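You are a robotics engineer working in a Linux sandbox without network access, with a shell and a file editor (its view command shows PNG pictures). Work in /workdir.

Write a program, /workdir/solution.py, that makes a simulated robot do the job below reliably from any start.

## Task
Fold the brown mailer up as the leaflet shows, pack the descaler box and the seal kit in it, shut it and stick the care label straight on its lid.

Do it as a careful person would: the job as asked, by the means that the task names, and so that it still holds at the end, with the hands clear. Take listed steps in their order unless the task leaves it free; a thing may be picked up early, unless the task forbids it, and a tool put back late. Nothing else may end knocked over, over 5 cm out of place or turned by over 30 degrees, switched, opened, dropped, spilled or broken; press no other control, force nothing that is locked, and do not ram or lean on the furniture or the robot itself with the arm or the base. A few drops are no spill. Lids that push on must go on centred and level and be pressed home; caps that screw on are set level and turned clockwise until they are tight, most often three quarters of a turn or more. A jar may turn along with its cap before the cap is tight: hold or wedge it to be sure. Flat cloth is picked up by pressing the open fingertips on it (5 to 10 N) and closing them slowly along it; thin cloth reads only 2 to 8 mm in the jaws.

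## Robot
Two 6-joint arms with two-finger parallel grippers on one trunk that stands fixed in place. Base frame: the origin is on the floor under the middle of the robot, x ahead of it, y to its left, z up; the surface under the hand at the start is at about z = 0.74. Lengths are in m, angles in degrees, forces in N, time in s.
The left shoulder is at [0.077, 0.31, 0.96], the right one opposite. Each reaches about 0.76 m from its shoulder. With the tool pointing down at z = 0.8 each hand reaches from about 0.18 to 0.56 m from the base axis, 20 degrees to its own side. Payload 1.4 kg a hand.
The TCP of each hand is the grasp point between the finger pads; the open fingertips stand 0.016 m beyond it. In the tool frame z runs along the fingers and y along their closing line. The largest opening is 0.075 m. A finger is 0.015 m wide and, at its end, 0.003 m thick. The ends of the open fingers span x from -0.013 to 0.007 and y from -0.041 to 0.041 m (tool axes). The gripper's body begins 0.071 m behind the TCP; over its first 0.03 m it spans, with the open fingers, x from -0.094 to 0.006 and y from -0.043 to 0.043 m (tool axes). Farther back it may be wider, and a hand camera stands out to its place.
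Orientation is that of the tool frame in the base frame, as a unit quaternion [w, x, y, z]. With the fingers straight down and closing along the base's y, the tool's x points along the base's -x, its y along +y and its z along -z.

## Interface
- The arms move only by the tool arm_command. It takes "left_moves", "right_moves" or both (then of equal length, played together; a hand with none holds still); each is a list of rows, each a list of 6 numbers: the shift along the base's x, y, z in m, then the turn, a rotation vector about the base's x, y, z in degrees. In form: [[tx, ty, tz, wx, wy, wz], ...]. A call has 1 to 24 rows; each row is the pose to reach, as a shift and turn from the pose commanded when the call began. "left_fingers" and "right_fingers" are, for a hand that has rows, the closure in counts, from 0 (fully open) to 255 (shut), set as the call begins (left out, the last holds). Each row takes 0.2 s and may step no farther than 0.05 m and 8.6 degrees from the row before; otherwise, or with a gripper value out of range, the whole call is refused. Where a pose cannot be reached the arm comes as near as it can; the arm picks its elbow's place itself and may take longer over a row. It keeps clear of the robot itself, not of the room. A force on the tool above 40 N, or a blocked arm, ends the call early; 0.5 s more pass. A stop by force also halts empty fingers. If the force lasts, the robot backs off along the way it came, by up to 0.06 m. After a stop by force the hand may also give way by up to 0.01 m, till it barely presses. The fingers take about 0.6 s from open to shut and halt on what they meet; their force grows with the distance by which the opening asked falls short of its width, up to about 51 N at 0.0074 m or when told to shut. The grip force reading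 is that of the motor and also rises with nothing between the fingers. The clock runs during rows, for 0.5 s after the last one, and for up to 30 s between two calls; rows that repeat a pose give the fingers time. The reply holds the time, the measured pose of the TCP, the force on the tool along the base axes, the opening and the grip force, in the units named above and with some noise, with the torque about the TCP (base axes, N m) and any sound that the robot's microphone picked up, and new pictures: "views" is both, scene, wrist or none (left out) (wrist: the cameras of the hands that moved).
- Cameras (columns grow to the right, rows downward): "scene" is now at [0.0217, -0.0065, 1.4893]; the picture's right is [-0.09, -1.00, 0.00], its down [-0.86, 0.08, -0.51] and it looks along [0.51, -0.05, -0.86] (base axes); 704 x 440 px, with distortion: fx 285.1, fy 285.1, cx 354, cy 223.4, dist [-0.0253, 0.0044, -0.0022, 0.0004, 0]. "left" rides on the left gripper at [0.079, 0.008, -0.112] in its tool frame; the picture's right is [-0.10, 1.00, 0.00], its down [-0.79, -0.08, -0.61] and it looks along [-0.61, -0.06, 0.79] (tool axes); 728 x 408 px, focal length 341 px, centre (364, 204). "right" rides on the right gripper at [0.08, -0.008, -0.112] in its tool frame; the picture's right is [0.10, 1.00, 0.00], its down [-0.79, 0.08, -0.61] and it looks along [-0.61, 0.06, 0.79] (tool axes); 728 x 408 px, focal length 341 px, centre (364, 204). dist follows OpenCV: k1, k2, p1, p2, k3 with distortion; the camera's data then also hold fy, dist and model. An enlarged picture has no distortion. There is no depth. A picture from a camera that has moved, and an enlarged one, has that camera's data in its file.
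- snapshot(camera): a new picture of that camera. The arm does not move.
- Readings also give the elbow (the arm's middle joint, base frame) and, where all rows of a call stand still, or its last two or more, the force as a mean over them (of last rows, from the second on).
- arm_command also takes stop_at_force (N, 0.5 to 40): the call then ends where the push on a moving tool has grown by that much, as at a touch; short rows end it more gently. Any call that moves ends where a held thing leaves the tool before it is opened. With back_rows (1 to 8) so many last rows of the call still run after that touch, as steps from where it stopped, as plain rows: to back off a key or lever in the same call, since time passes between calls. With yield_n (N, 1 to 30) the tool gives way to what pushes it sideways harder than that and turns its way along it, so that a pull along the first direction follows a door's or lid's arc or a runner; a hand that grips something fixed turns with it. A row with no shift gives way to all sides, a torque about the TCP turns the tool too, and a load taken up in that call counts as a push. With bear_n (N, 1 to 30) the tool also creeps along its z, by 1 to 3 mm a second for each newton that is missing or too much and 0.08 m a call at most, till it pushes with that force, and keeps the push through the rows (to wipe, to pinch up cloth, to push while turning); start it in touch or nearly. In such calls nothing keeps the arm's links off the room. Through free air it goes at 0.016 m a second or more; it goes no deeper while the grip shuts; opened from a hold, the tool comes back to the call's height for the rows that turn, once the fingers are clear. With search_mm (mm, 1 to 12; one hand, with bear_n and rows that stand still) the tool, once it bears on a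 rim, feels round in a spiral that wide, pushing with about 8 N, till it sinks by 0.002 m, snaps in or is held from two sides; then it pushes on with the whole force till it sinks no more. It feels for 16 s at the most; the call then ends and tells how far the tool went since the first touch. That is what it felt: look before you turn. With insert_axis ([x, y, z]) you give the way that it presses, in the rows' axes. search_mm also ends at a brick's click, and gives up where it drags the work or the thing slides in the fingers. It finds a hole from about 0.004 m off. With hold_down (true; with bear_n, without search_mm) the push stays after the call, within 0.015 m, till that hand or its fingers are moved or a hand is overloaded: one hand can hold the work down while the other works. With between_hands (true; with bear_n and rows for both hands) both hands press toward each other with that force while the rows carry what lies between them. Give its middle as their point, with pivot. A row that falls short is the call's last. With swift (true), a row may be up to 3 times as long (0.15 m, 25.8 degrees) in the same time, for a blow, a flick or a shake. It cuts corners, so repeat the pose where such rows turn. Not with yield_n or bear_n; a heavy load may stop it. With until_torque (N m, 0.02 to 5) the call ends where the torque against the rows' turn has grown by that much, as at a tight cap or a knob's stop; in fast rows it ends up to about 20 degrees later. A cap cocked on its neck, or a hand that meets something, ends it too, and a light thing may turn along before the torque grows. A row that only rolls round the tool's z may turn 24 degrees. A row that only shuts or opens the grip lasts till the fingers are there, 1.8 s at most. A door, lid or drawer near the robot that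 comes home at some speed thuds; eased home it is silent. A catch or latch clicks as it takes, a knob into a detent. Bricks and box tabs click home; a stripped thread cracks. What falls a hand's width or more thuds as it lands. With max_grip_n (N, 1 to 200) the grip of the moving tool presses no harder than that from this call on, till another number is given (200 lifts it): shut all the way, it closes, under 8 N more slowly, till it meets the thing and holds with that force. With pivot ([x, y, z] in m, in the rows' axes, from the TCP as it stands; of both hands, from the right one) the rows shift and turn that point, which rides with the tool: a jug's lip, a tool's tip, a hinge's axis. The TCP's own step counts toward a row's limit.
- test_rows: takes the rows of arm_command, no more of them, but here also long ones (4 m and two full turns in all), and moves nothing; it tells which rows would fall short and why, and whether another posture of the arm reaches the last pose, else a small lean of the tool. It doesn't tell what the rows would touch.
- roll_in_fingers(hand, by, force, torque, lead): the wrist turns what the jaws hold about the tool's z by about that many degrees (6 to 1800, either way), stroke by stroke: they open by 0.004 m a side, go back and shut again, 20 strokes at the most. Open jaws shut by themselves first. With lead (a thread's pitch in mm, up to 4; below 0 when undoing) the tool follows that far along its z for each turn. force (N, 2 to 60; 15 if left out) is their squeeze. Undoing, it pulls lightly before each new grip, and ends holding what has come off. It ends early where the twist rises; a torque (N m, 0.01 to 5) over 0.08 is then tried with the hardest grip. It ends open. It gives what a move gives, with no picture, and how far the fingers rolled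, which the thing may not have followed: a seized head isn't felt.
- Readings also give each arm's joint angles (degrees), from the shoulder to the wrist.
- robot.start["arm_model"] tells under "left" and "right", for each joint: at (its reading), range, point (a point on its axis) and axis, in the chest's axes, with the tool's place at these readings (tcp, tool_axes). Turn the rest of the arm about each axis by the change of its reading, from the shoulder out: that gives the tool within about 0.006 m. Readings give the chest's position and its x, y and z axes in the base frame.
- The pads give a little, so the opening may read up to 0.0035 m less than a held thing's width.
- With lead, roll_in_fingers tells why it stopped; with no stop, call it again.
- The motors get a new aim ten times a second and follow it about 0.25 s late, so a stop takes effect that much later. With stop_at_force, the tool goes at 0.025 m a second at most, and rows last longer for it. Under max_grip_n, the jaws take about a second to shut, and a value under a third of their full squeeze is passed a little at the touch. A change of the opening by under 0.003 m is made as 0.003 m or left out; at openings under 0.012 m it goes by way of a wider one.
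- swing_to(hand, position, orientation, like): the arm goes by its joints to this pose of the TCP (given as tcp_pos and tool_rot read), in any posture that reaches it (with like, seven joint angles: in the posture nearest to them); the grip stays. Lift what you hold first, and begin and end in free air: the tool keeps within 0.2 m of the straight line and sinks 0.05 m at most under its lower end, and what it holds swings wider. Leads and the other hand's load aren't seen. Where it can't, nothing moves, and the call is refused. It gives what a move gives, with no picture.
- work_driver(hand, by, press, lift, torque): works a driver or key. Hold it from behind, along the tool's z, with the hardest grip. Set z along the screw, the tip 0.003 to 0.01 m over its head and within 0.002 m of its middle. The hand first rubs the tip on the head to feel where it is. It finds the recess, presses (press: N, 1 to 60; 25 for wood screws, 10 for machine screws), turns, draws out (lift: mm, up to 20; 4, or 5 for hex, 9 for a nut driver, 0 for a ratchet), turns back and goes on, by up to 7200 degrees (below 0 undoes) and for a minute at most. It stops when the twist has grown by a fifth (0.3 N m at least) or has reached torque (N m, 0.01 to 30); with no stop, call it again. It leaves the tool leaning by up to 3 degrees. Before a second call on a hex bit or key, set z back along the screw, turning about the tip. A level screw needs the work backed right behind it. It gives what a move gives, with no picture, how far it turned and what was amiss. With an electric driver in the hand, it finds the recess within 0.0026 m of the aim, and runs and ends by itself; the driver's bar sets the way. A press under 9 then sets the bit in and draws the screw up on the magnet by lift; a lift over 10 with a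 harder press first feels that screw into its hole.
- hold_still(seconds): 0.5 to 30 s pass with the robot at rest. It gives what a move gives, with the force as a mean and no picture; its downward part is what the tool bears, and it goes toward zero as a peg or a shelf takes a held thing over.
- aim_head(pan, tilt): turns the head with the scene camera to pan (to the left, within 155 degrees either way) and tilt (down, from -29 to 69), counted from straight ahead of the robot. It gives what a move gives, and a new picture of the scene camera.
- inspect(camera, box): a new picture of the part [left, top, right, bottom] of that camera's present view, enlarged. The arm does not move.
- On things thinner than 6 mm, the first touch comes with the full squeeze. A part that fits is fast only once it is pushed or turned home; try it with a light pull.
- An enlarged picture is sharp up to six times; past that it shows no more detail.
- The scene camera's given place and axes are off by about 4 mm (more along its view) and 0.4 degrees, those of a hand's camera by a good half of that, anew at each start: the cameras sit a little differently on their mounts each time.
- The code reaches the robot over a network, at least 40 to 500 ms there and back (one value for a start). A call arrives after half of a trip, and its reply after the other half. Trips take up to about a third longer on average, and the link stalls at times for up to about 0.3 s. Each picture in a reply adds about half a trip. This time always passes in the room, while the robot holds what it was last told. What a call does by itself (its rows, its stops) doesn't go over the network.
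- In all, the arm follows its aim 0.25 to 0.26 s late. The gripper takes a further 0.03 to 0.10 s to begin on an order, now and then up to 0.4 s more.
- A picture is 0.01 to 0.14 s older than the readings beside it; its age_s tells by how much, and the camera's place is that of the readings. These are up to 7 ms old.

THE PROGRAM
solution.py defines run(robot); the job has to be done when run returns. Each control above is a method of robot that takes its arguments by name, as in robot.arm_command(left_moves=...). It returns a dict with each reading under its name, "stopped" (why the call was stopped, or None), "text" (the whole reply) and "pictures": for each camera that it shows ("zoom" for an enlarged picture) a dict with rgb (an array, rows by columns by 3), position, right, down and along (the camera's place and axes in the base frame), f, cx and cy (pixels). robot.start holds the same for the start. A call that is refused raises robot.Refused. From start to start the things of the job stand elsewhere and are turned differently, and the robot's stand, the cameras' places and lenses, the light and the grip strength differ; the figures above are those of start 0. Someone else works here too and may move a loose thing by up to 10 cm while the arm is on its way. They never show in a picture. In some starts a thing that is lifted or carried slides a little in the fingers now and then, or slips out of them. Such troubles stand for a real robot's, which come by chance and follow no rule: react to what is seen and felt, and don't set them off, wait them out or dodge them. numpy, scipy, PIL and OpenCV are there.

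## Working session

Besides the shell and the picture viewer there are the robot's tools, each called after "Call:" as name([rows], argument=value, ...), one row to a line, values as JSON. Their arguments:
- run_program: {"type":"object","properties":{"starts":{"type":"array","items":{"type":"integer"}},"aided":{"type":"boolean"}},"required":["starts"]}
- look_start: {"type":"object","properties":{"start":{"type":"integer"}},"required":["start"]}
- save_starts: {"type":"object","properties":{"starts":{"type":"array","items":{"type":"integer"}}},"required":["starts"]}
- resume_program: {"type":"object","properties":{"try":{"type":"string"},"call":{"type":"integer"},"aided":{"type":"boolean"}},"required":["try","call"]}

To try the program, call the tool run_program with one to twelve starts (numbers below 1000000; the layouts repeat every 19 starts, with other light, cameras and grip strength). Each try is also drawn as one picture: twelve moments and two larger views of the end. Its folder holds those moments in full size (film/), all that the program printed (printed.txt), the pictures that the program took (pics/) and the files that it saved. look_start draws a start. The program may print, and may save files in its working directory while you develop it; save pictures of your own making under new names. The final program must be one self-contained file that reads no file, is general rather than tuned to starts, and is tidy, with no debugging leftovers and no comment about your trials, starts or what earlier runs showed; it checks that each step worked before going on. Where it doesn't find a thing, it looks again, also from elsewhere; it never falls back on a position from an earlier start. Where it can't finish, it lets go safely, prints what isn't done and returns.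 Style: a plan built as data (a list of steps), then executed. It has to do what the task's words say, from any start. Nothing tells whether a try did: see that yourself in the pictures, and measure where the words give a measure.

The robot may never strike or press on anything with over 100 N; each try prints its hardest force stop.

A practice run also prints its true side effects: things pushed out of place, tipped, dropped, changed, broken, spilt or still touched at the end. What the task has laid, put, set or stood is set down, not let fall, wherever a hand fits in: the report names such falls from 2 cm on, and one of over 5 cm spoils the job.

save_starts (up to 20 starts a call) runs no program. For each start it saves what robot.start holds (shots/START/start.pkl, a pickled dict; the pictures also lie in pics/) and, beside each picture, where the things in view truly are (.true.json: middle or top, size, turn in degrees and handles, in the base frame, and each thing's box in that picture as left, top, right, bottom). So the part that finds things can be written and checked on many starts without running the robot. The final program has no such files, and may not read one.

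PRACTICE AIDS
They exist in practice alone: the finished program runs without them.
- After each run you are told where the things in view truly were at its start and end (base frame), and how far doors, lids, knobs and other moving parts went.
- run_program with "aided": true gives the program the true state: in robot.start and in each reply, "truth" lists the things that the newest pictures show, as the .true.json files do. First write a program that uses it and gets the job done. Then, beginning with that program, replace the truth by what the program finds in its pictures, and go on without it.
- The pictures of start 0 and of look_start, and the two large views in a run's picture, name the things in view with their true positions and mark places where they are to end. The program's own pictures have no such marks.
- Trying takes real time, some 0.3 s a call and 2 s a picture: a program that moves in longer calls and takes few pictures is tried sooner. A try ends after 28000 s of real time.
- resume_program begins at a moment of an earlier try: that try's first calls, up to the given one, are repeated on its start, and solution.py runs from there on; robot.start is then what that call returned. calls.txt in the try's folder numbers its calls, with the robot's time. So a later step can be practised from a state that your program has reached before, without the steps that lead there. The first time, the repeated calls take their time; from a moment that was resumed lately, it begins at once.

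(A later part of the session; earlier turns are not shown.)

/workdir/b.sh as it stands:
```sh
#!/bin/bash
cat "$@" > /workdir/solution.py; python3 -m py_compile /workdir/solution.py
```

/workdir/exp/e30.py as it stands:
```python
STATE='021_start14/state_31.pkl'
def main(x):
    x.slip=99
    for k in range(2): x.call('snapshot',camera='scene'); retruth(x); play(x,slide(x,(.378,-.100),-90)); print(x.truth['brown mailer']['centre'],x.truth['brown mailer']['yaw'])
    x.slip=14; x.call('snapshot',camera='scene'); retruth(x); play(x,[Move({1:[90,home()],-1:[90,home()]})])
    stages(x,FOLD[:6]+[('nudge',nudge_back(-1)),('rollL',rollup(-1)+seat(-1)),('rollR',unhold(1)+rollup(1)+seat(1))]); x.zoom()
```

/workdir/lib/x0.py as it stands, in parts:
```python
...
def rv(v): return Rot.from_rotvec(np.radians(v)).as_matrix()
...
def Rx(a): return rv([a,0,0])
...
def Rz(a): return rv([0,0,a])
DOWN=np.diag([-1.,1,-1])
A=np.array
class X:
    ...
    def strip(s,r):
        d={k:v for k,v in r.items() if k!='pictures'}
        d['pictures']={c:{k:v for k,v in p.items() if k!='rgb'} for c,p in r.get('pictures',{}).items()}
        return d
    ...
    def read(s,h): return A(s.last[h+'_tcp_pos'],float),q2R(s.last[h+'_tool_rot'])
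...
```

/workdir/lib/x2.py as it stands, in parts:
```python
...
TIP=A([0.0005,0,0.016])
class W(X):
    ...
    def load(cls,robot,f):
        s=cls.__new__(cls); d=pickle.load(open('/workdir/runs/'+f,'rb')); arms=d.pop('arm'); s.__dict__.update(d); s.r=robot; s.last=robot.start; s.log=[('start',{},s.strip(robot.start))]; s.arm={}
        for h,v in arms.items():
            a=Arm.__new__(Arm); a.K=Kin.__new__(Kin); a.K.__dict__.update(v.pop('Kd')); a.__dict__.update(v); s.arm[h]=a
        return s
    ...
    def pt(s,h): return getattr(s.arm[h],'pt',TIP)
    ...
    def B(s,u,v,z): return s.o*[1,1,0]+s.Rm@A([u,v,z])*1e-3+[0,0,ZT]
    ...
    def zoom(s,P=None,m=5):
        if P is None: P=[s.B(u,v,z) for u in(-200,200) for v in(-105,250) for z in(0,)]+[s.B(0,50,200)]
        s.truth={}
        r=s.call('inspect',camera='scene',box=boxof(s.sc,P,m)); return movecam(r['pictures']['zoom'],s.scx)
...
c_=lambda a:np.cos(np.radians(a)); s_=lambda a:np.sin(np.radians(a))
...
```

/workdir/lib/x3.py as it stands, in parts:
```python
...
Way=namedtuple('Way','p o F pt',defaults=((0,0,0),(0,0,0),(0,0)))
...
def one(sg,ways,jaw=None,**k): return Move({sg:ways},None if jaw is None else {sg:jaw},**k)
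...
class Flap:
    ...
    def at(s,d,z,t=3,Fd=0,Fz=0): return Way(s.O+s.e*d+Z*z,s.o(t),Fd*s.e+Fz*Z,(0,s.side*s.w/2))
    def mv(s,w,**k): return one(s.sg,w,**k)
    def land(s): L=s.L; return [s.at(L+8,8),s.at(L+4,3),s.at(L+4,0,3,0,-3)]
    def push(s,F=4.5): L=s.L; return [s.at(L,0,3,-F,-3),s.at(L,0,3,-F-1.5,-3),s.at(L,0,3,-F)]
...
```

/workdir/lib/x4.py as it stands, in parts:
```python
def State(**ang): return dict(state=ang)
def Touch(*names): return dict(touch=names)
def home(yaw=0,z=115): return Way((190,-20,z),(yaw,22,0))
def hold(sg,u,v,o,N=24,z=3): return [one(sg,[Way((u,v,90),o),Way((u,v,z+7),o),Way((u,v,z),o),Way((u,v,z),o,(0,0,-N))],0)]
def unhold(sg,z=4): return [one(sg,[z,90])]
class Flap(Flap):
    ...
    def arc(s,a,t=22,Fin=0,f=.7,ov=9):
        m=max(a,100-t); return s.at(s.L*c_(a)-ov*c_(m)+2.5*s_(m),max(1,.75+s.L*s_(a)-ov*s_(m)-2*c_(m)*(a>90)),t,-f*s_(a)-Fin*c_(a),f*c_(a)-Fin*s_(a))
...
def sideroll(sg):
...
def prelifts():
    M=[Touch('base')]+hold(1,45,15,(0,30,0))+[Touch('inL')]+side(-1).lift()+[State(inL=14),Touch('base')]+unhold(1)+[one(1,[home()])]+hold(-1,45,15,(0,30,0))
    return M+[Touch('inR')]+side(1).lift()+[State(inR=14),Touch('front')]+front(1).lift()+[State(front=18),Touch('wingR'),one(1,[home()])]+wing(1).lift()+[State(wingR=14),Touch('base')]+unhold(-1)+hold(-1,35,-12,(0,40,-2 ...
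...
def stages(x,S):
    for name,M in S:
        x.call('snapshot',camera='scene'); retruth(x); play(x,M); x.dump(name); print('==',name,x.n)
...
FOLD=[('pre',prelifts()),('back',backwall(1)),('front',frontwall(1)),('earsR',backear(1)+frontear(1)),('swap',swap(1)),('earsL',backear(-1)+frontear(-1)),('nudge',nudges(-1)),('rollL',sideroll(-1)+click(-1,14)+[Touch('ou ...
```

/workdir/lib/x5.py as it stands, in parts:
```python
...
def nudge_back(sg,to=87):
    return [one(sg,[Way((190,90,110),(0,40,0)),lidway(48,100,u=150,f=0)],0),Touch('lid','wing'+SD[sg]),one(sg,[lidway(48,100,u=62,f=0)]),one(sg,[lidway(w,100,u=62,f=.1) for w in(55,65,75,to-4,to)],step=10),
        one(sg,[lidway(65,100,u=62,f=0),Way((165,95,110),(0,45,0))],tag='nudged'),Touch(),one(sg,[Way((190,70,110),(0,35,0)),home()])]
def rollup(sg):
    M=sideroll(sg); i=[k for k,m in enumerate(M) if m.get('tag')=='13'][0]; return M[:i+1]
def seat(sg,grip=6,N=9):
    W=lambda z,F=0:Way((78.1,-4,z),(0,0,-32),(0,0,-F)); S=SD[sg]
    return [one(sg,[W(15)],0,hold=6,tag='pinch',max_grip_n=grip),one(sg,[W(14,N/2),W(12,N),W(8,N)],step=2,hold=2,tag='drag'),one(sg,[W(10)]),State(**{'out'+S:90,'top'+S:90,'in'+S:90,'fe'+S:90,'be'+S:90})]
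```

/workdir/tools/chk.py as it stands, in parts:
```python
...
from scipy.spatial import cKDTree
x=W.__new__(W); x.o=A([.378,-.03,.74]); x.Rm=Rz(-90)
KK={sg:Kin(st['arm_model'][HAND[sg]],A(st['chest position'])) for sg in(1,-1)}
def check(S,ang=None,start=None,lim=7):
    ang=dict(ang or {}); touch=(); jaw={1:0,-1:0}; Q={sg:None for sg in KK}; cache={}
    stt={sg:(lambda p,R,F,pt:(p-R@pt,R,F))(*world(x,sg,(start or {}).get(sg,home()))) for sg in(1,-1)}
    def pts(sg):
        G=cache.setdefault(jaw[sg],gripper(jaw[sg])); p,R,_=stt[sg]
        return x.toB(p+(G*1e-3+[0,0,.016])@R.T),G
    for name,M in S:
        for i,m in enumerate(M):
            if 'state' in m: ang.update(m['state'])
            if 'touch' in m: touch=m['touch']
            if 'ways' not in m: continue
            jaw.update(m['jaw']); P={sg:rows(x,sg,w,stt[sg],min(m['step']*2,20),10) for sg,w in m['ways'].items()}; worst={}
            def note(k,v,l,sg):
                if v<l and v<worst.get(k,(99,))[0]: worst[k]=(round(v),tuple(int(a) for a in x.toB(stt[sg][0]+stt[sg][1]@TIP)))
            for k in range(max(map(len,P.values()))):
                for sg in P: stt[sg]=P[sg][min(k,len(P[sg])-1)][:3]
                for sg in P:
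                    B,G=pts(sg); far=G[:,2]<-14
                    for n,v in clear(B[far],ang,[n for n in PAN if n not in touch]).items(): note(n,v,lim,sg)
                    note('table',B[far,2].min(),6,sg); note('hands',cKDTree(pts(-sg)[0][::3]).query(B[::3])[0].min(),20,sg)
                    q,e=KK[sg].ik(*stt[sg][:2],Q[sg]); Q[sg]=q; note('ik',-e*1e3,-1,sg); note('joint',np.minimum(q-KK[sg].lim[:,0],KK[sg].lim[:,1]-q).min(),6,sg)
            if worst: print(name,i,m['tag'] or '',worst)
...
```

```bash
cd /workdir && cat > tools/ta.py <<'E'
import pickle,sys,glob,numpy as np
R=glob.glob(f'/workdir/runs/{sys.argv[1]}*')[0]; L=pickle.load(open(R+'/log.pkl','rb')); a,b=int(sys.argv[2]),int(sys.argv[3]); h=sys.argv[4]
for i,(n,k,d) in enumerate(L):
    if not a<=i<=b or 'left_tcp_pos' not in d: continue
    T={t['name'].replace('brown mailer','').strip():t for t in d.get('truth') or []}
    print(i,d['t'],len(k.get(h+'_moves',[])),np.round(np.array(d[h+'_tcp_pos'])*1e3,1),np.round(d[h+'_wrist_force']).astype(int),np.round((d['cmd'][h][0]-d[h+'_tcp_pos'])*1e3,1) if 'cmd' in d else '',[T[n]['now'] if n in T else None for n in sys.argv[5:]],T['']['centre'][:2] if '' in T else '')
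E
python3 tools/ta.py 051 27 34 right "front wall"; python3 tools/ta.py 048 18 25 right "front wall"; python3 tools/ta.py 051 21 27 right "right inner wall" "right wall top"; grep -n "front wall turns" runs/04[0-9]*/printed.txt | head -3
```

```text
27 150.4 3 [ 362.9 -272.9  834.3] [ 4  1 -2] [ 1.2 -0.3  3.5] [0.0] [0.378, -0.102]
28 154.9 19 [ 293.1 -147.1  769.8] [-1 -2  1] [ 1.2 -0.6 -1.2] [0.0] [0.378, -0.102]
29 156.8 6 [ 300.5 -147.   756.5] [2 3 4] [-0.3 -0.8 -5.5] [0.0] [0.378, -0.102]
30 159.9 12 [ 303.  -147.2  756.5] [ 0 -2  6] [-4.1 -0.5 -5.5] [1.1] [0.378, -0.102]
31 164.6 20 [ 336.2 -145.3  800.2] [ 0  0 -1] [3.5 0.5 3. ] [4.5] [0.378, -0.102]
32 168.5 16 [ 298.2 -147.7  769.4] [ 1  1 -1] [-0.8  2.3  1.8] [4.5] [0.378, -0.102]
33 169.7 3 [ 296.1 -147.8  834.5] [ 0  0 -1] [2.2 1.8 3.2] [4.5] [0.378, -0.102]
34 173.6 16 [ 356.7 -299.3  869.5] [-4  2 -2] [ 1.   0.6 -0.1] [4.5] [0.378, -0.102]
18 133.6 3 [ 358.8 -243.   834.4] [ 0  1 -2] [1.4 2.  3.6] [0.0] [0.377, -0.071]
19 138.1 19 [ 291. -113.  771.] [1 0 3] [ 1.1 -2.  -2.3] [0.0] [0.377, -0.071]
20 140.0 6 [ 297.3 -114.6  756.3] [-1  0  5] [ 0.8 -0.9 -5.6] [0.0] [0.377, -0.071]
21 143.0 12 [ 300.1 -114.5  756.6] [3 0 5] [-3.3 -0.9 -5.6] [1.1] [0.377, -0.071]
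22 147.7 20 [ 332.  -112.6  799.8] [ 0  1 -1] [ 5.1 -0.7  3.3] [11.5] [0.378, -0.071]
23 151.6 16 [ 294.6 -114.   770.3] [1 0 0] [0.4 1.5 1.2] [11.5] [0.378, -0.071]
24 152.8 3 [ 295.  -115.2  836.9] [-1 -1 -2] [0.9 2.  1.1] [11.5] [0.378, -0.071]
25 156.7 16 [ 352.4 -266.5  870.1] [0 1 0] [ 1.1 -0.2 -0.3] [11.5] [0.378, -0.071]
21 133.7 0 [ 356.8 -299.4  869.2] [ 0  0 -1] [ 1.8 -1.   3.4] [-0.0, 0.1] [0.378, -0.102]
22 135.7 7 [ 361.1 -272.3  771.5] [-4 -1  2] [-0.  -1.  -3.2] [-0.0, 0.1] [0.378, -0.102]
23 137.6 6 [ 360.5 -267.6  757.1] [0 0 5] [-2.6  1.3 -7.7] [-0.0, 0.1] [0.378, -0.102]
24 140.6 12 [ 360.7 -265.5  756.8] [1 1 6] [-2.5 -1.5 -7.3] [-0.0, 0.1] [0.378, -0.102]
25 145.3 20 [ 360.7 -246.1  797.2] [ 0 -3  0] [ 2.1 15.3  3.4] [26.8, 17.5] [0.378, -0.102]
26 149.2 16 [ 361.2 -273.2  769.7] [0 1 1] [-0.  -0.  -2.2] [10.4, 4.9] [0.378, -0.102]
27 150.4 3 [ 362.9 -272.9  834.3] [ 4  1 -2] [ 1.2 -0.3  3.5] [10.4, 4.9] [0.378, -0.102]
```

```bash
cd /workdir && cat >> lib/x5.py <<'E'
def lift(s,top=45,F=4.5):
    L=s.L; s.w=75; arc=lambda a,F,k=0:s.at(L*c_(a)+k,L*s_(a),3,-F*c_(a),-F*s_(a)*.5); A_=(2,4,6,8,11,14,18,22,26,30,35,40,45)
    M=[s.mv([s.at(L+12,80),s.at(L+10,15)],jaw=75),s.mv(s.land(),step=5),s.mv(s.push(F)+[s.at(L,2.5,3,-F)]*2+[s.at(L+1,2.5),s.at(L+3,0,3,0,-3)],step=2)]
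    M+=[s.mv(s.push(F)+[arc(a,F) for a in A_ if a<=26],step=8,tag='a26'),s.mv([arc(20,2),arc(14,1),arc(8,0,1),arc(5,0,5),s.at(L+3,0,3,0,-2)],step=3,tag='rel')]
    return M+[s.mv([s.at(L-1,0,3,-3,-2)]+[arc(a,3) for a in A_[1:] if a<=top],step=8,hold=2,tag='a45'),s.mv([arc(a,f,k) for a,f,k in((36,1.5,0),(28,1,0),(20,0,0),(12,0,2),(8,0,10))],step=3),s.mv([80],tag='lift '+s.name)]
Flap.lift=lift
FOLD[0]=('pre',prelifts())
E
./b.sh lib/x[0-5].py exp/e30.py; ls runs/051_start14/*.pkl
sed -i 's/^STATE=.*/STATE="021_start14\/state_31.pkl"/; s/for k in range(2): x.call/for k in range(1): x.call/; s/(.378,-.100),-90)/(.378,-.098),-90)/' exp/e30.py; sed -i "s/play(x,\[Move({1:\[90,home()\],-1:\[90,home()\]})\])/play(x,[Move({1:[90,home()],-1:[90,home()]})]); x.dump('flat')/" exp/e30.py; ./b.sh lib/x[0-5].py exp/e30.py
```

```text
runs/051_start14/back_90.pkl
runs/051_start14/log.pkl
runs/051_start14/pre_73.pkl
runs/051_start14/state_97.pkl
```

Call:
resume_program(try="021_start14", call=31, aided=true)

```text
start 14: the program crashed; ended at 281 s after 70 calls; force stops 0; side effects: cs box front is still touched; cs box left side is still touched; picture: runs/052_start14/film.png
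truly, at the start (base frame, m): brown mailer middle [0.319, -0.082, 0.741], turned -91.0 degrees; descaler box middle [0.352, 0.183, 0.757], turned -109.0 degrees; brown mailer inside top [0.323, -0.082, 0.742], turned -91.0 degrees; seal kit middle [0.433, 0.159, 0.757], turned -104.0 degrees; care label middle [0.389, -0.513, 0.815], turned -55.0 degrees; brown mailer right inner wall middle [0.316, -0.253, 0.741], turned to -0.0 degrees (shut 90.0, open 0.0); brown mailer right wall top middle [0.316, -0.223, 0.741], turned to -0.0 degrees (shut 90.0, open 0.0); brown mailer right outer wall middle [0.317, -0.192, 0.741], turned to -0.0 degrees (shut 90.0, open 0.0); brown mailer right front ear middle [0.244, -0.178, 0.741], turned to -0.0 degrees (shut 90.0, open 0.0); brown mailer right back ear middle [0.39, -0.181, 0.741], turned to 0.0 degrees (shut 90.0, open 0.0); trim ring middle [0.481, 0.39, 0.758], turned -90.0 degrees; trim ring middle [0.481, 0.32, 0.758], turned -90.0 degrees; brown mailer right lid wing middle [0.467, -0.178, 0.741], turned to 0.0 degrees (shut 90.0, open 0.0); brown mailer front wall middle [0.245, -0.08, 0.741], turned to 0.0 degrees (shut 90.0, open 0.0); brown mailer back wall middle [0.394, -0.083, 0.741], turned to -0.0 degrees (shut 90.0, open 0.0); panel dial middle [0.529, 0.39, 0.756], turned -90.0 degrees
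truly, at the end (base frame, m): brown mailer middle [0.419, -0.102, 0.741], turned -74.0 degrees; descaler box middle [0.36, 0.195, 0.757], turned -100.0 degrees; brown mailer inside top [0.423, -0.101, 0.742], turned -74.0 degrees; seal kit middle [0.442, 0.183, 0.757], turned -96.0 degrees; brown mailer left wall top middle [0.379, 0.034, 0.741], turned to 5.0 degrees (shut 90.0, open 0.0); brown mailer left outer wall middle [0.388, 0.004, 0.741], turned to -0.1 degrees (shut 90.0, open 0.0); brown mailer left inner wall middle [0.371, 0.063, 0.745], turned to 2.7 degrees (shut 90.0, open 0.0); brown mailer left back ear middle [0.44, 0.006, 0.768], turned to -14.0 degrees (shut 90.0, open 0.0); brown mailer front wall middle [0.351, -0.122, 0.754], turned to 27.1 degrees (shut 90.0, open 0.0); brown mailer right front ear middle [0.38, -0.216, 0.753], turned to 0.0 degrees (shut 90.0, open 0.0); brown mailer left front ear middle [0.324, -0.028, 0.754], turned to 1.3 degrees (shut 90.0, open 0.0); brown mailer left lid wing middle [0.435, 0.0, 0.844], turned to 0.1 degrees (shut 90.0, open 0.0); brown mailer right outer wall middle [0.451, -0.207, 0.741], turned to 0.0 degrees (shut 90.0, open 0.0); brown mailer back wall middle [0.463, -0.089, 0.77], turned to 91.0 degrees (shut 90.0, open 0.0); brown mailer right wall top middle [0.459, -0.237, 0.741], turned to 7.1 degrees (shut 90.0, open 0.0); brown mailer right lid wing middle [0.478, -0.18, 0.844], turned to 26.6 degrees (shut 90.0, open 0.0)
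truly, parts that move: brown mailer right inner wall turns from 90 (shut) to 0 (open) degrees: -0 at the start, -0 to 17.3 on the way, 4.2 at the end; brown mailer right wall top turns from 90 (shut) to 0 (open) degrees: -0 at the start, -0 to 22.5 on the way, 7.1 at the end; brown mailer right outer wall turns from 90 (shut) to 0 (open) degrees: -0 at the start, -0 to 2.1 on the way, 0 at the end; brown mailer right front ear turns from 90 (shut) to 0 (open) degrees: -0 at the start, -0 to -0 on the way, 0 at the end; brown mailer right back ear turns from 90 (shut) to 0 (open) degrees: 0 at the start, -31.5 to 0.1 on the way, -14.4 at the end; brown mailer right lid wing turns from 90 (shut) to 0 (open) degrees: 0 at the start, 0 to 53.5 on the way, 26.6 at the end; brown mailer front wall turns from 90 (shut) to 0 (open) degrees: 0 at the start, 0 to 27.1 on the way, 27.1 at the end; brown mailer back wall turns from 90 (shut) to 0 (open) degrees: -0 at the start, -0 to 154 on the way, 91 at the end
#35 slid r[146   4  30]e[1 0 0] l[-73  -3  30]e[ 2 -2  0]  @[34  2  1] 1 t0
[0.378, -0.105, 0.741] -90.0
#43 a26 l[-193  -15   27]e[1 0 1] topL=14 inL=14
#44 rel l[-205  -15   -1]e[-2  0 -1] topL=1 inL=1
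#45 a45 l[-187  -16   40]e[-5 -1 -1] outL=5 topL=18 inL=16
#47 lift side l[-174  -15   81]e[-2  0  1] outL=1 topL=5 inL=3
#54 a26 r[194 -17  25]e[ 0 -2 -1] topR=12 inR=12
#55 rel r[205 -16   1]e[ 2 -1  1] topR=1 inR=1
#56 a45 r[184 -18  41]e[ 1 -3 -1] outR=2 topR=22 inR=17
#58 lift side r[175 -16  81]e[ 3 -1  1] outR=-0 topR=7 inR=4
#62 a26 r[ 52 -96  24]e[ 2  2 -1] front=23
#63 rel r[  52 -107    1]e[2 0 1] front=6
#64 a45 r[ 49 -76  43]e[-1 11  2] 
#66 lift front r[ 52 -77  80]e[ 2 -1  0] 
#71 a26 r[116 156  19]e[-2 -2 -3] wingR=19
#72 rel r[126 157   2]e[ 0 -1  2] wingR=6
#73 a45 r[107 156  32]e[-1 -2 -3] wingR=42
#75 lift wing r[ 95 158  80]e[0 0 0] wingR=19
== pre 77
#85 lid85 r[65 69 91]e[7 8 1] back=80 lid=6 wingR=27
#91 165 r[57  2 27]e[-1  3  9] back=154 lid=1 beR=-32 beL=-32
#93 back r[151  73  69]e[ 1 -2 -1] back=92 beR=-14 beL=-14
== back 94
end call 101 real 120
Traceback (most recent call last):
  File "solution.py", line 312, in run
    try: main(x)
         ~~~~^^^
  File "solution.py", line 558, in main
    stages(x,FOLD[:6]+[('nudge',nudge_back(-1)),('rollL',rollup(-1)+seat(-1)),('rollR',unhold(1)+rollup(1)+seat(1))]); x.zoom()
    ~~~~~~^^^^^^^^^^^^^^^^^^^^^^^^^^^^^^^^^^^^^^^^^^^^^^^^^^^^^^^^^^^^^^^^^^^^^^^^^^^^^^^^^^^^^^^^^^^^^^^^^^^^^^^^^^^
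  File "solution.py", line 506, in stages
    x.call('snapshot',camera='scene'); retruth(x); play(x,M); x.dump(name); print('==',name,x.n)
                                                   ~~~~^^^^^
  File "solution.py", line 503, in play
    if t and np.abs(x.toB(A(t[0]['centre']))[:2]).max()>getattr(x,'slip',12): raise RuntimeError('moved')
                                                                              ^^^^^^^^^^^^^^^^^^^^^^^^^^^
RuntimeError: moved
```

```bash
cd /workdir && python3 - <<'E'
s=open('lib/x5.py').read()
s=s.replace("[s.at(L-1,0,3,-3,-2)]+[arc(a,3) for a in A_[1:] if a<=top]","s.push(F)+[arc(a,F) for a in A_ if a<=top]")
open('lib/x5.py','w').write(s)
E
ls runs/052_start14/*.pkl; cat > exp/e31.py <<'E'
STATE='052_start14/flat_37.pkl'
def main(x):
    x.slip=14
    stages(x,FOLD[:6]+[('nudge',nudge_back(-1)),('rollL',rollup(-1)+seat(-1)),('rollR',unhold(1)+rollup(1)+seat(1))]); x.zoom()
E
./b.sh lib/x[0-5].py exp/e31.py
```

```text
runs/052_start14/back_94.pkl
runs/052_start14/flat_37.pkl
runs/052_start14/log.pkl
runs/052_start14/pre_77.pkl
runs/052_start14/state_101.pkl
```

Call:
resume_program(try="052_start14", call=37, aided=true)

```text
start 14: the program ran to its end; ended at 481 s after 145 calls; force stops 0; side effects: cs box right side is still touched; cs box right inner is still touched; cs box left side is still touched; cs box left inner is still touched; cs box right dust is still touched; picture: runs/053_start14/film.png
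truly, at the start (base frame, m): brown mailer middle [0.319, -0.082, 0.741], turned -91.0 degrees; descaler box middle [0.352, 0.183, 0.757], turned -109.0 degrees; brown mailer inside top [0.323, -0.082, 0.742], turned -91.0 degrees; seal kit middle [0.433, 0.159, 0.757], turned -104.0 degrees; care label middle [0.389, -0.513, 0.815], turned -55.0 degrees; brown mailer right inner wall middle [0.316, -0.253, 0.741], turned to -0.0 degrees (shut 90.0, open 0.0); brown mailer right wall top middle [0.316, -0.223, 0.741], turned to -0.0 degrees (shut 90.0, open 0.0); brown mailer right outer wall middle [0.317, -0.192, 0.741], turned to -0.0 degrees (shut 90.0, open 0.0); brown mailer right front ear middle [0.244, -0.178, 0.741], turned to -0.0 degrees (shut 90.0, open 0.0); brown mailer right back ear middle [0.39, -0.181, 0.741], turned to 0.0 degrees (shut 90.0, open 0.0); trim ring middle [0.481, 0.39, 0.758], turned -90.0 degrees; trim ring middle [0.481, 0.32, 0.758], turned -90.0 degrees; brown mailer right lid wing middle [0.467, -0.178, 0.741], turned to 0.0 degrees (shut 90.0, open 0.0); brown mailer front wall middle [0.245, -0.08, 0.741], turned to 0.0 degrees (shut 90.0, open 0.0); brown mailer back wall middle [0.394, -0.083, 0.741], turned to -0.0 degrees (shut 90.0, open 0.0); panel dial middle [0.529, 0.39, 0.756], turned -90.0 degrees
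truly, at the end (base frame, m): brown mailer middle [0.393, -0.105, 0.741], turned -89.0 degrees; descaler box middle [0.36, 0.195, 0.757], turned -100.0 degrees; brown mailer inside top [0.397, -0.105, 0.742], turned -89.0 degrees; seal kit middle [0.442, 0.183, 0.757], turned -96.0 degrees; brown mailer right front ear middle [0.366, -0.184, 0.769], turned to 89.4 degrees (shut 90.0, open 0.0); brown mailer left front ear middle [0.364, -0.027, 0.769], turned to 89.4 degrees (shut 90.0, open 0.0); brown mailer left inner wall middle [0.391, -0.028, 0.772], turned to 108.2 degrees (shut 90.0, open 0.0); brown mailer right outer wall middle [0.394, -0.186, 0.77], turned to 89.7 degrees (shut 90.0, open 0.0); brown mailer left outer wall middle [0.391, -0.024, 0.77], turned to 89.8 degrees (shut 90.0, open 0.0); brown mailer right inner wall middle [0.394, -0.181, 0.772], turned to 103.0 degrees (shut 90.0, open 0.0); brown mailer left wall top middle [0.391, -0.026, 0.8], turned to 72.0 degrees (shut 90.0, open 0.0); brown mailer right wall top middle [0.394, -0.183, 0.8], turned to 77.4 degrees (shut 90.0, open 0.0); brown mailer left back ear middle [0.423, -0.026, 0.772], turned to 89.5 degrees (shut 90.0, open 0.0); brown mailer front wall middle [0.345, -0.106, 0.77], turned to 87.3 degrees (shut 90.0, open 0.0); brown mailer back wall middle [0.444, -0.104, 0.77], turned to 78.6 degrees (shut 90.0, open 0.0); brown mailer right lid wing middle [0.443, -0.182, 0.847], turned to 74.9 degrees (shut 90.0, open 0.0)
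truly, parts that move: brown mailer right inner wall turns from 90 (shut) to 0 (open) degrees: -0 at the start, -0 to 104.2 on the way, 103 at the end; brown mailer right wall top turns from 90 (shut) to 0 (open) degrees: -0 at the start, -0 to 86.9 on the way, 77.4 at the end; brown mailer right outer wall turns from 90 (shut) to 0 (open) degrees: -0 at the start, -0.1 to 90.6 on the way, 89.7 at the end; brown mailer right front ear turns from 90 (shut) to 0 (open) degrees: -0 at the start, -42.7 to 169.7 on the way, 89.4 at the end; brown mailer right back ear turns from 90 (shut) to 0 (open) degrees: 0 at the start, -30.1 to 165.8 on the way, 89.7 at the end; brown mailer right lid wing turns from 90 (shut) to 0 (open) degrees: 0 at the start, 0 to 117.3 on the way, 74.9 at the end; brown mailer front wall turns from 90 (shut) to 0 (open) degrees: 0 at the start, 0 to 156.9 on the way, 87.3 at the end; brown mailer back wall turns from 90 (shut) to 0 (open) degrees: -0 at the start, -0 to 153.7 on the way, 78.6 at the end
 1 -2  1] topL=25 inL=19
#47 lift side l[-173  -14   80]e[-2  1  0] topL=9 inL=6
#54 a26 r[194 -17  25]e[ 0 -2  0] topR=12 inR=12
#55 rel r[205 -16   1]e[ 2 -1  1] topR=1 inR=1
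#56 a45 r[182 -17  41]e[ 0 -2 -1] topR=17 inR=28
#58 lift side r[175 -16  81]e[ 3 -1  1] topR=4 inR=11
#62 a26 r[ 53 -95  24]e[ 3  3 -2] front=23
#63 rel r[  52 -107    1]e[2 0 1] front=6
#64 a45 r[ 53 -83  40]e[3 3 0] front=45
#66 lift front r[ 52 -76  80]e[2 0 0] front=18
#71 a26 r[116 157  18]e[-2 -1 -3] wingR=18
#72 rel r[125 157   2]e[ 0 -1  2] wingR=3
#73 a45 r[107 157  33]e[-1 -1 -2] wingR=40
#75 lift wing r[ 94 157  80]e[ 0 -1  0] wingR=17
== pre 77
#85 lid85 r[63 65 88]e[ 5  5 -2] back=82 lid=6 wingR=27
#91 165 r[58  2 27]e[ 0  3 10] back=154 lid=1 beR=-30 beL=-30
#93 back r[151  74  69]e[ 1 -1 -1] back=92 beR=-14 beL=-14
== back 94
#103 165 r[50 -5 19]e[ 0 -6  4] front=157 feR=-43 feL=-43
#104 front r[ 50 -68  91]e[ 0 -1  1] front=93 feR=-20 feL=-20
== front 105
#109 e104 r[74 14  9]e[1 0 0] back=89 beR=104
#113 e167 r[49 36 12]e[1 0 1] back=83 beR=166 wingR=61
#115 beR r[130 -15  89]e[ 0  0 -1] beR=96 wingR=46
#120 e170 r[ 44 -33   7]e[0 0 1] front=88 back=79 feR=170
#122 feR r[127 -16  91]e[ 2 -1  1] feR=97 wingR=56
== earsR 123
== swap 127
#131 e104 l[-74  13   7]e[-1 -1 -2] back=76 beL=92
#135 e167 l[-50  36  12]e[-2  1  1] back=80 beL=166
#137 beL l[-131  -17   90]e[-1 -2  0] beL=96
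#142 e170 l[-44 -35   6]e[ 0 -2  0] feL=168
#144 feL l[-126  -14   90]e[-1  1  0] feL=96
== earsL 145
#150 nudged l[-165   92  109]e[ 0 -3 -1] back=88
== nudge 151
#156 th24 l[-170  -16   59]e[ 0 -1 -1] outL=13 topL=23 inL=16
#157 th88 l[-71  -5 103]e[-2 -1 -1] outR=10 outL=83 topL=13 inL=8 @[ 2  0 15] 0 t10
#159 al210 l[-41  -2  40]e[-1  2  1] outR=-0 outL=91 topL=102 inL=19
#162 13 l[-81   0  25]e[ 2  4 11] feL=93 beL=93 topL=86 inL=81
#163 pinch l[-74   0  25]e[ 4  4 10] 
#164 drag l[-75  -1  18]e[ 4  3 10] 
== rollL 165
#171 th24 r[170 -15  61]e[0 0 2] outR=20 topR=13 inR=22 inL=85
#172 th88 r[ 75  -3 106]e[6 1 1] back=83 wingR=113 outR=83 topR=10 inR=18 beL=90
#174 al210 r[41 -2 40]e[1 2 1] back=81 outR=91 topR=87 inR=36 feL=91 topL=84
#177 13 r[81  3 24]e[-2  7 10] feR=94 beR=94 topR=81 inR=89 inL=88 @[-2  3  1] 1 t0
#178 pinch r[75  3 24]e[-3  7  9]  @[-2  3  1] 1 t0
  !! 179 stopped in row 8 (right hand): the held thing left the tool; the comma []
#180 drag r[79  4 12]e[1 8 4] back=78 feR=89 beR=90 topR=77 inR=103 topL=72 inL=109 @[-1 13  1] 0 t0
== rollR 181
end call 182 real 340
```

```bash
cd /workdir && python3 tools/ta.py 053 119 129 left "left outer wall" "left wall top" "left inner wall" "left back ear" "left front ear" "back wall";  python3 tools/ta.py 053 134 146 right "right outer wall" "right wall top" "right inner wall" "right back ear" "right front ear" "right lid wing"; python3 tools/ta.py 044 1 10 right "right outer wall" "right wall top" "right inner wall"; python3 - <<'E'
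import pickle
L=pickle.load(open('/workdir/runs/053_start14/log.pkl','rb'))
for i in (125,126,127,128,141,142,143,144): d=L[i][2]; print(i,[(d[h+'_grip_width'],d[h+'_grasp_force'],d[h+'_joint angles']) for h in ('left','right')])
E
```

```text
119 433.1 10 [361.3  74.5 814.1] [-3  0  0] [ 0.1 -3.1  4.6] [12.9, 22.7, 16.2, None, 95.5, None] [0.38, -0.106]
120 436.6 14 [364.4 -37.3 861.3] [-2  3  0] [-0.  -2.7 -0.6] [83.2, 12.8, 8.1, 95.9, 95.5, None] [0.38, -0.108]
121 437.9 1 [364.8 -12.5 858. ] [ 0 -1  0] [-0.1 -1.4  3.3] [85.1, 12.2, 7.9, 95.9, 95.5, None] [0.38, -0.107]
122 440.6 10 [367.  -46.3 797.2] [0 0 2] [-2.8  3.3 -6.5] [90.6, 102.3, 19.0, 95.8, 95.5, None] [0.38, -0.106]
123 441.9 1 [368.1 -45.7 790.4] [ 1 -2  2] [-3.5  3.3 -9.8] [90.5, 102.7, 34.8, 95.2, 95.1, None] [0.38, -0.106]
124 443.2 1 [368.3 -40.1 782.9] [-1 -1  2] [-4.3  2.4 -9.4] [90.5, 102.5, 54.8, 93.8, 93.9, None] [0.38, -0.106]
125 445.0 1 [368.3 -36.8 781.9] [-2  1  6] [ -4.4   3.5 -14.5] [90.5, 86.3, 81.1, 93.0, 93.1, None] [0.38, -0.106]
126 447.0 7 [368.4 -36.7 782.2] [-1  0  4] [-2.9  3.  -7.8] [90.4, 85.6, 82.2, 92.9, 93.1, None] [0.38, -0.106]
127 449.2 8 [366.9 -36.7 775.6] [-4  3 16] [-25.8  24.5 -43.9] [89.8, 86.3, 82.0, 91.8, 91.9, None] [0.38, -0.106]
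128 450.7 4 [369.  -36.3 778.2] [-2  2  1] [-4.9  4.2 -9.5] [89.7, 85.6, 83.0, 91.8, 91.9, None] [0.38, -0.106]
134 461.6 10 [ 367.4 -290.1  812.5] [-5  3  1] [1.3 2.9 2.8] [19.5, 12.7, 22.2, None, None, None] [0.381, -0.106]
135 465.2 14 [ 370.3 -178.3  862.6] [ 1 -2  2] [-0.7  6.8 -2. ] [83.4, 9.7, 18.0, None, 96.5, 112.7] [0.381, -0.106]
136 466.6 1 [ 371.6 -199.5  859.8] [2 1 1] [-3.6  1.7 -0.5] [87.9, 8.2, 15.7, None, 96.5, 117.3] [0.381, -0.106]
137 469.2 10 [ 369.9 -165.5  794.9] [-2  0  3] [-4.3 -1.6 -5.1] [90.6, 86.7, 35.7, 95.2, 96.5, None] [0.381, -0.106]
138 470.6 1 [ 371.9 -167.4  784.7] [ 0 -1  3] [-5.2 -1.2 -5.8] [90.5, 86.9, 55.8, 95.3, 96.8, None] [0.381, -0.106]
139 471.9 1 [ 373.4 -171.9  779.1] [0 0 4] [-6.7 -1.9 -7.3] [90.2, 84.8, 73.6, 93.4, 95.0, None] [0.382, -0.105]
140 473.2 1 [ 374.7 -175.6  778.2] [-4  1  8] [ -8.   -2.8 -12.4] [90.5, 81.0, 88.9, 93.6, 93.7, None] [0.383, -0.104]
141 475.3 7 [ 374.8 -176.1  778.5] [-1  0  6] [-6.7 -3.3 -7.9] [90.3, 80.8, 89.5, 92.8, 93.6, None] [0.383, -0.104]
142 478.0 8 [ 378.9 -179.9  770.1] [-1  1  2] [-39.7  -9.9 -29.4] [89.7, 76.1, 104.2, 89.3, 89.4, None] [0.393, -0.104]
143 479.1 2 [ 376.4 -179.4  765.7] [-6 -1 14] [-37.2 -10.4 -25. ] [89.7, 77.3, 103.1, 89.5, 89.4, None] [0.393, -0.105]
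144 480.6 4 [ 377.2 -178.8  768. ] [ 1 -1 -3] [-9.6 -0.8 -2.6] [89.7, 77.4, 103.0, 89.7, 89.4, None] [0.393, -0.105]
2 321.1 1 [ 360.5 -158.2  783.9] [0 0 2] [-3.7 -0.  -5.1] [90.5, 93.5, 50.1] [0.376, -0.097]
3 322.4 1 [ 360.2 -163.1  776.7] [-1  0  2] [-3.7 -0.3 -5. ] [90.3, 93.9, 66.3] [0.376, -0.097]
4 324.6 1 [ 358.8 -169.   770.6] [0 0 0] [-2.6  1.  -5. ] [89.3, 76.3, 96.6] [0.376, -0.098]
5 325.8 3 [ 359.2 -169.4  768.1] [-2 -1  3] [-3.6 -3.  -4.7] [90.1, 76.4, 97.2] [0.376, -0.1]
6 327.5 3 [ 359.1 -171.5  767.5] [-1  0  1] [-4.4 -4.7 -4.5] [89.6, 76.8, 102.4] [0.376, -0.099]
7 328.7 3 [ 354.8 -177.9  764.1] [-1 -1  1] [-1.1 -2.5 -1.4] [90.3, 80.5, 99.9] [0.373, -0.105]
8 330.0 3 [ 355.4 -180.8  761.9] [-2 -1  3] [-9.  -8.7 -7.8] [90.4, 82.0, 98.4] [0.373, -0.106]
9 331.2 3 [ 355.5 -181.2  761.2] [-1  0  7] [-13.  -13.7 -10.3] [90.4, 84.0, 96.4] [0.374, -0.106]
10 332.4 3 [ 357.4 -168.6  766.7] [ 0  0 -3] [1.1 0.4 1.1] [89.5, 83.6, 95.7] [0.374, -0.103]
125 [(0.0139, 9.6, [52.1, 39.1, 0.0, 101.5, 16.5, 113.6, 49.1]), (0.0, 25.6, [-4.4, 42.3, 0.0, 108.4, 31.6, 60.0, -3.8])]
126 [(0.0139, 9.0, [52.1, 39.0, 0.0, 101.6, 16.4, 113.7, 49.1]), (0.0, 25.6, [-4.4, 42.3, 0.0, 108.4, 31.6, 60.0, -3.8])]
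127 [(0.0147, 7.6, [52.3, 39.7, 0.0, 102.2, 15.1, 113.9, 48.9]), (0.0, 25.7, [-4.4, 42.3, 0.0, 108.4, 31.6, 60.0, -3.8])]
128 [(0.0143, 6.3, [52.1, 39.5, 0.0, 102.0, 15.3, 114.0, 48.9]), (0.0, 25.4, [-4.4, 42.3, 0.0, 108.4, 31.6, 60.0, -3.8])]
141 [(0.0136, 2.5, [51.9, 39.5, 0.0, 101.9, 15.7, 114.1, 48.7]), (0.0129, 4.3, [24.3, 17.7, 0.0, 141.9, -12.5, 101.3, 22.2])]
142 [(0.0126, 0.9, [51.8, 39.4, 0.0, 101.8, 15.1, 115.0, 48.9]), (0.006, 29.3, [23.8, 19.9, 0.0, 143.1, -17.3, 102.0, 21.9])]
143 [(0.0057, 51.7, [51.9, 39.4, 0.0, 102.1, 15.3, 114.6, 48.3]), (0.0064, 8.8, [23.7, 20.7, 0.0, 142.9, -17.1, 101.3, 21.7])]
144 [(0.0062, 8.5, [51.8, 39.4, 0.0, 102.1, 15.3, 114.5, 48.4]), (0.0063, 7.8, [23.6, 20.3, 0.0, 142.7, -16.4, 101.1, 21.8])]
```

View /workdir/runs/053_start14/film.png

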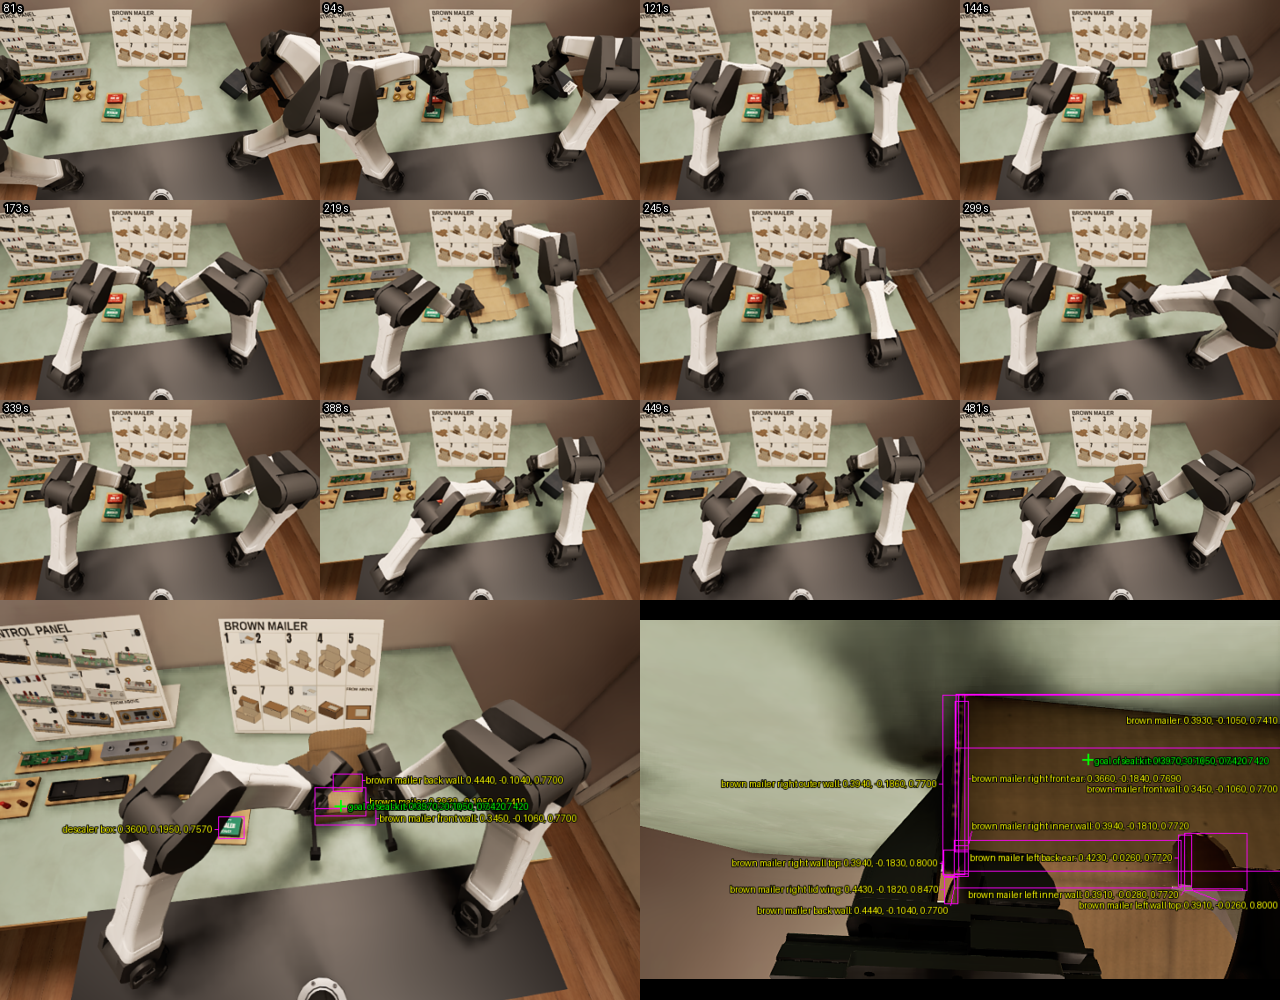

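```bash
cd /workdir
cat >> lib/x5.py <<'E'
def ori(yaw,tu=0,tv=0): return rv([0,tu,0])@rv([-tv,0,0])@Rz(90+yaw)@DOWN
def world(x,sg,w):
    m=A([sg,1,1.]); R=w.o if np.ndim(w.o)==2 else ori(*w.o)
    return x.B(*(A(w.p)*m)),x.Rm@(m[:,None]*R*[1,sg,1]),x.Rm@(A(w.F)*m),TIP+A([w.pt[0],sg*w.pt[1],0])*1e-3
def unwing(sg,to=-45,t=25):
    W=lambda a,d=30,z=116,v=48:Way(A([72.8,v,z])+Rz(-a)@[d,0,0],Rz(-a)@ori(90,t)); S=SD[sg]
    return [one(sg,[Way((170,-10,170),(45,22,0)),W(27,52,160,45)],44),Touch('wing'+S),one(sg,[W(27,v=45)]),one(sg,[W(27,v=45)],0,hold=3),one(sg,[W(a) for a in np.linspace(27,to,9)],hold=15,tag='bent'),
        one(sg,[W(a) for a in np.linspace(to,-8,4)]),one(sg,[W(-8)],44,hold=2),State(**{'wing'+S:-5}),one(sg,[W(-8,55,165)],tag='unwing'),Touch(),one(sg,[Way((180,-10,160),(60,22,0)),home(90)])]
def seat(sg,grip=5,N=8):
    W=lambda z,F=0:Way((78.1,-4,z),(0,0,-32),(0,0,-F)); S=SD[sg]; sp=lambda u,z,w:Way((u,-4,z),(0,0,-32),(0,0,0),(0,-w/2))
    return [one(sg,[sp(83,27,32)],32),one(sg,[sp(83,20,24),sp(83,15,24)],24,tag='24'),one(sg,[W(18)],0,hold=3,tag='pinch',max_grip_n=200),one(sg,[W(18)],0,hold=4,tag='light',max_grip_n=grip),one(sg,[W(17,N/2),W(15,N),W(12,N)],step=2,hold=2,tag='drag'),one(sg,[W(14)],tag='end'),State(**{'out'+S:90,'top'+S:90,'in'+S:90,'fe'+S:90,'be'+S:90})]
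def rollup(sg):
    M=sideroll(sg); i=[k for k,m in enumerate(M) if m.get('tag')=='al210'][0]; return M[:i+1]
def floorhold(sg): return [Touch('base'),one(sg,[Way((130,-20,110),(0,15,-20))])]+hold(sg,40,-4,(0,8,-32),N=15)
E
sed -i 's/cKDTree(pts/cKDTree(pts/; s/x.o=A(\[.378,-.03,.74\])/x.o=A([.378,float(__import__("os").environ.get("Y0",-.1)),.74])/' tools/chk.py
for y in -.105 0.02; do Y0=$y python3 tools/chk.py "check([('P',unwing(1))],dict(back=91,wingR=27,front=18)); check([('H',floorhold(1)+rollup(-1)+seat(-1))],dict(back=88,front=88,feR=96,feL=96,beR=96,beL=96))" x5 | cut -c1-170 | head -12; done
```

```text
P 3  {'tuck': (5, (99, 31, 115))}
P 4 bent {'tuck': (6, (94, 69, 115)), 'ik': (-33, (94, 69, 115)), 'joint': (0, (97, 65, 115))}
P 5  {'tuck': (5, (99, 61, 115)), 'ik': (-33, (94, 69, 115)), 'joint': (0, (94, 69, 115))}
H 2  {'front': (0, (39, -4, 3)), 'feR': (7, (39, -4, 3))}
H 15 drag {'front': (5, (-78, -3, 12))}
H 16 end {'front': (6, (-78, -3, 13))}
P 3  {'tuck': (5, (99, 31, 115))}
P 4 bent {'tuck': (6, (94, 69, 115))}
P 5  {'tuck': (5, (99, 61, 115))}
H 2  {'front': (0, (40, -4, 3)), 'feR': (7, (40, -4, 3))}
H 15 drag {'front': (5, (-78, -3, 12))}
H 16 end {'front': (6, (-78, -3, 13))}
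```

```bash
cd /workdir && python3 - <<'E'
s=open('lib/x5.py').read()
a=s.index('def unwing'); b=s.index('def seat(sg,grip=5')
s=s[:a]+'''def unwing(sg,to=-45,t=17):
    def W(a,d=41,s=115,w=None):
        T=Rx(np.interp(a,[-45,10],[14,0]) if w is None else w-90); return Way(A([72.8,46,.75])+T@(Rz(-a)@[d,0,s]),T@Rz(-a)@ori(90,t))
    S=SD[sg]
    return [one(sg,[Way((170,-10,170),(45,22,0)),W(27,55,160)],44),Touch('wing'+S),one(sg,[W(27)]),one(sg,[W(27)],0,hold=3),one(sg,[W(a) for a in np.linspace(27,to,9)],hold=15,tag='bent'),
        one(sg,[W(a) for a in np.linspace(to,-8,4)]),one(sg,[W(-8)],44,hold=2),State(**{'wing'+S:-5}),one(sg,[W(-8,55,165)],tag='unwing'),Touch(),one(sg,[Way((180,-10,160),(60,22,0)),home()])]
'''+s[b:]
s=s.replace("hold(sg,40,-4,(0,8,-32),N=15)","hold(sg,38,0,(0,8,-27),N=15)")
open('lib/x5.py','w').write(s)
E
for y in -.13 -.105 0.02; do Y0=$y python3 tools/chk.py "check([('P',unwing(1))],dict(back=91,wingR=27,front=18)); check([('H',floorhold(1))],dict(back=88,front=88,feR=96,feL=96,beR=96,beL=96))" x5 | cut -c1-170 | head -12; done
```

```text
P 3  {'tuck': (5, (109, 27, 115))}
P 4 bent {'tuck': (3, (113, 39, 115)), 'joint': (0, (105, 46, 118)), 'ik': (-27, (101, 46, 119))}
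P 5  {'ik': (-27, (101, 46, 119)), 'joint': (0, (101, 46, 119)), 'tuck': (0, (112, 43, 116))}
P 6  {'tuck': (7, (113, 42, 115))}
H 2  {'tuck': (1, (38, 0, 50)), 'lid': (-1, (38, 0, 3)), 'wingR': (-1, (38, 0, 3))}
P 3  {'tuck': (5, (109, 27, 115))}
P 4 bent {'tuck': (3, (113, 39, 115)), 'joint': (0, (101, 46, 119)), 'ik': (-12, (101, 46, 119))}
P 5  {'ik': (-12, (101, 46, 119)), 'joint': (0, (101, 46, 119)), 'tuck': (0, (112, 43, 116))}
P 6  {'tuck': (7, (113, 42, 115))}
H 2  {'tuck': (1, (37, 0, 50)), 'lid': (-1, (37, 0, 3)), 'wingR': (-1, (37, 0, 3))}
P 3  {'tuck': (5, (109, 27, 115))}
P 4 bent {'tuck': (3, (113, 39, 115))}
P 5  {'tuck': (0, (112, 43, 116))}
P 6  {'tuck': (7, (113, 42, 115))}
H 2  {'tuck': (1, (38, 0, 50)), 'lid': (-1, (38, 0, 3)), 'wingR': (-1, (38, 0, 3))}
```

```bash
cd /workdir && sed -i 's/def unwing(sg,to=-45,t=17)/def unwing(sg,to=-38,t=17)/; s/np.interp(a,\[-45,10\],\[14,0\])/np.interp(a,[-45,10],[4,0])/; s/hold(sg,38,0,(0,8,-27),N=15)/hold(sg,38,3,(0,8,-32),N=15)/' lib/x5.py; for y in -.105; do Y0=$y python3 tools/chk.py "check([('P',unwing(1))],dict(back=91,wingR=27,front=18)); check([('H',floorhold(1))],dict(back=88,front=88,feR=96,feL=96,beR=96,beL=96))" x5 | cut -c1-170 | head -12; done
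cat > exp/e32.py <<'E'
STATE='053_start14/back_94.pkl'
def main(x):
    x.slip=14
    stages(x,[('unwing',unwing(1))]+FOLD[2:6]+[('nudge',nudge_back(-1)+unhold(1)+floorhold(1)),('rollL',rollup(-1)),('seatL',seat(-1)),('rollR',unhold(1)+rollup(1)),('seatR',seat(1))]); x.zoom()
E
./b.sh lib/x[0-5].py exp/e32.py
```

```text
P 3  {'tuck': (5, (109, 27, 115))}
P 4 bent {'tuck': (0, (105, 64, 117)), 'joint': (1, (105, 64, 117))}
P 5  {'tuck': (0, (105, 64, 117)), 'joint': (1, (105, 64, 117))}
H 2  {'lid': (6, (37, 2, 3)), 'wingR': (6, (37, 2, 3)), 'front': (5, (37, 2, 3))}
```

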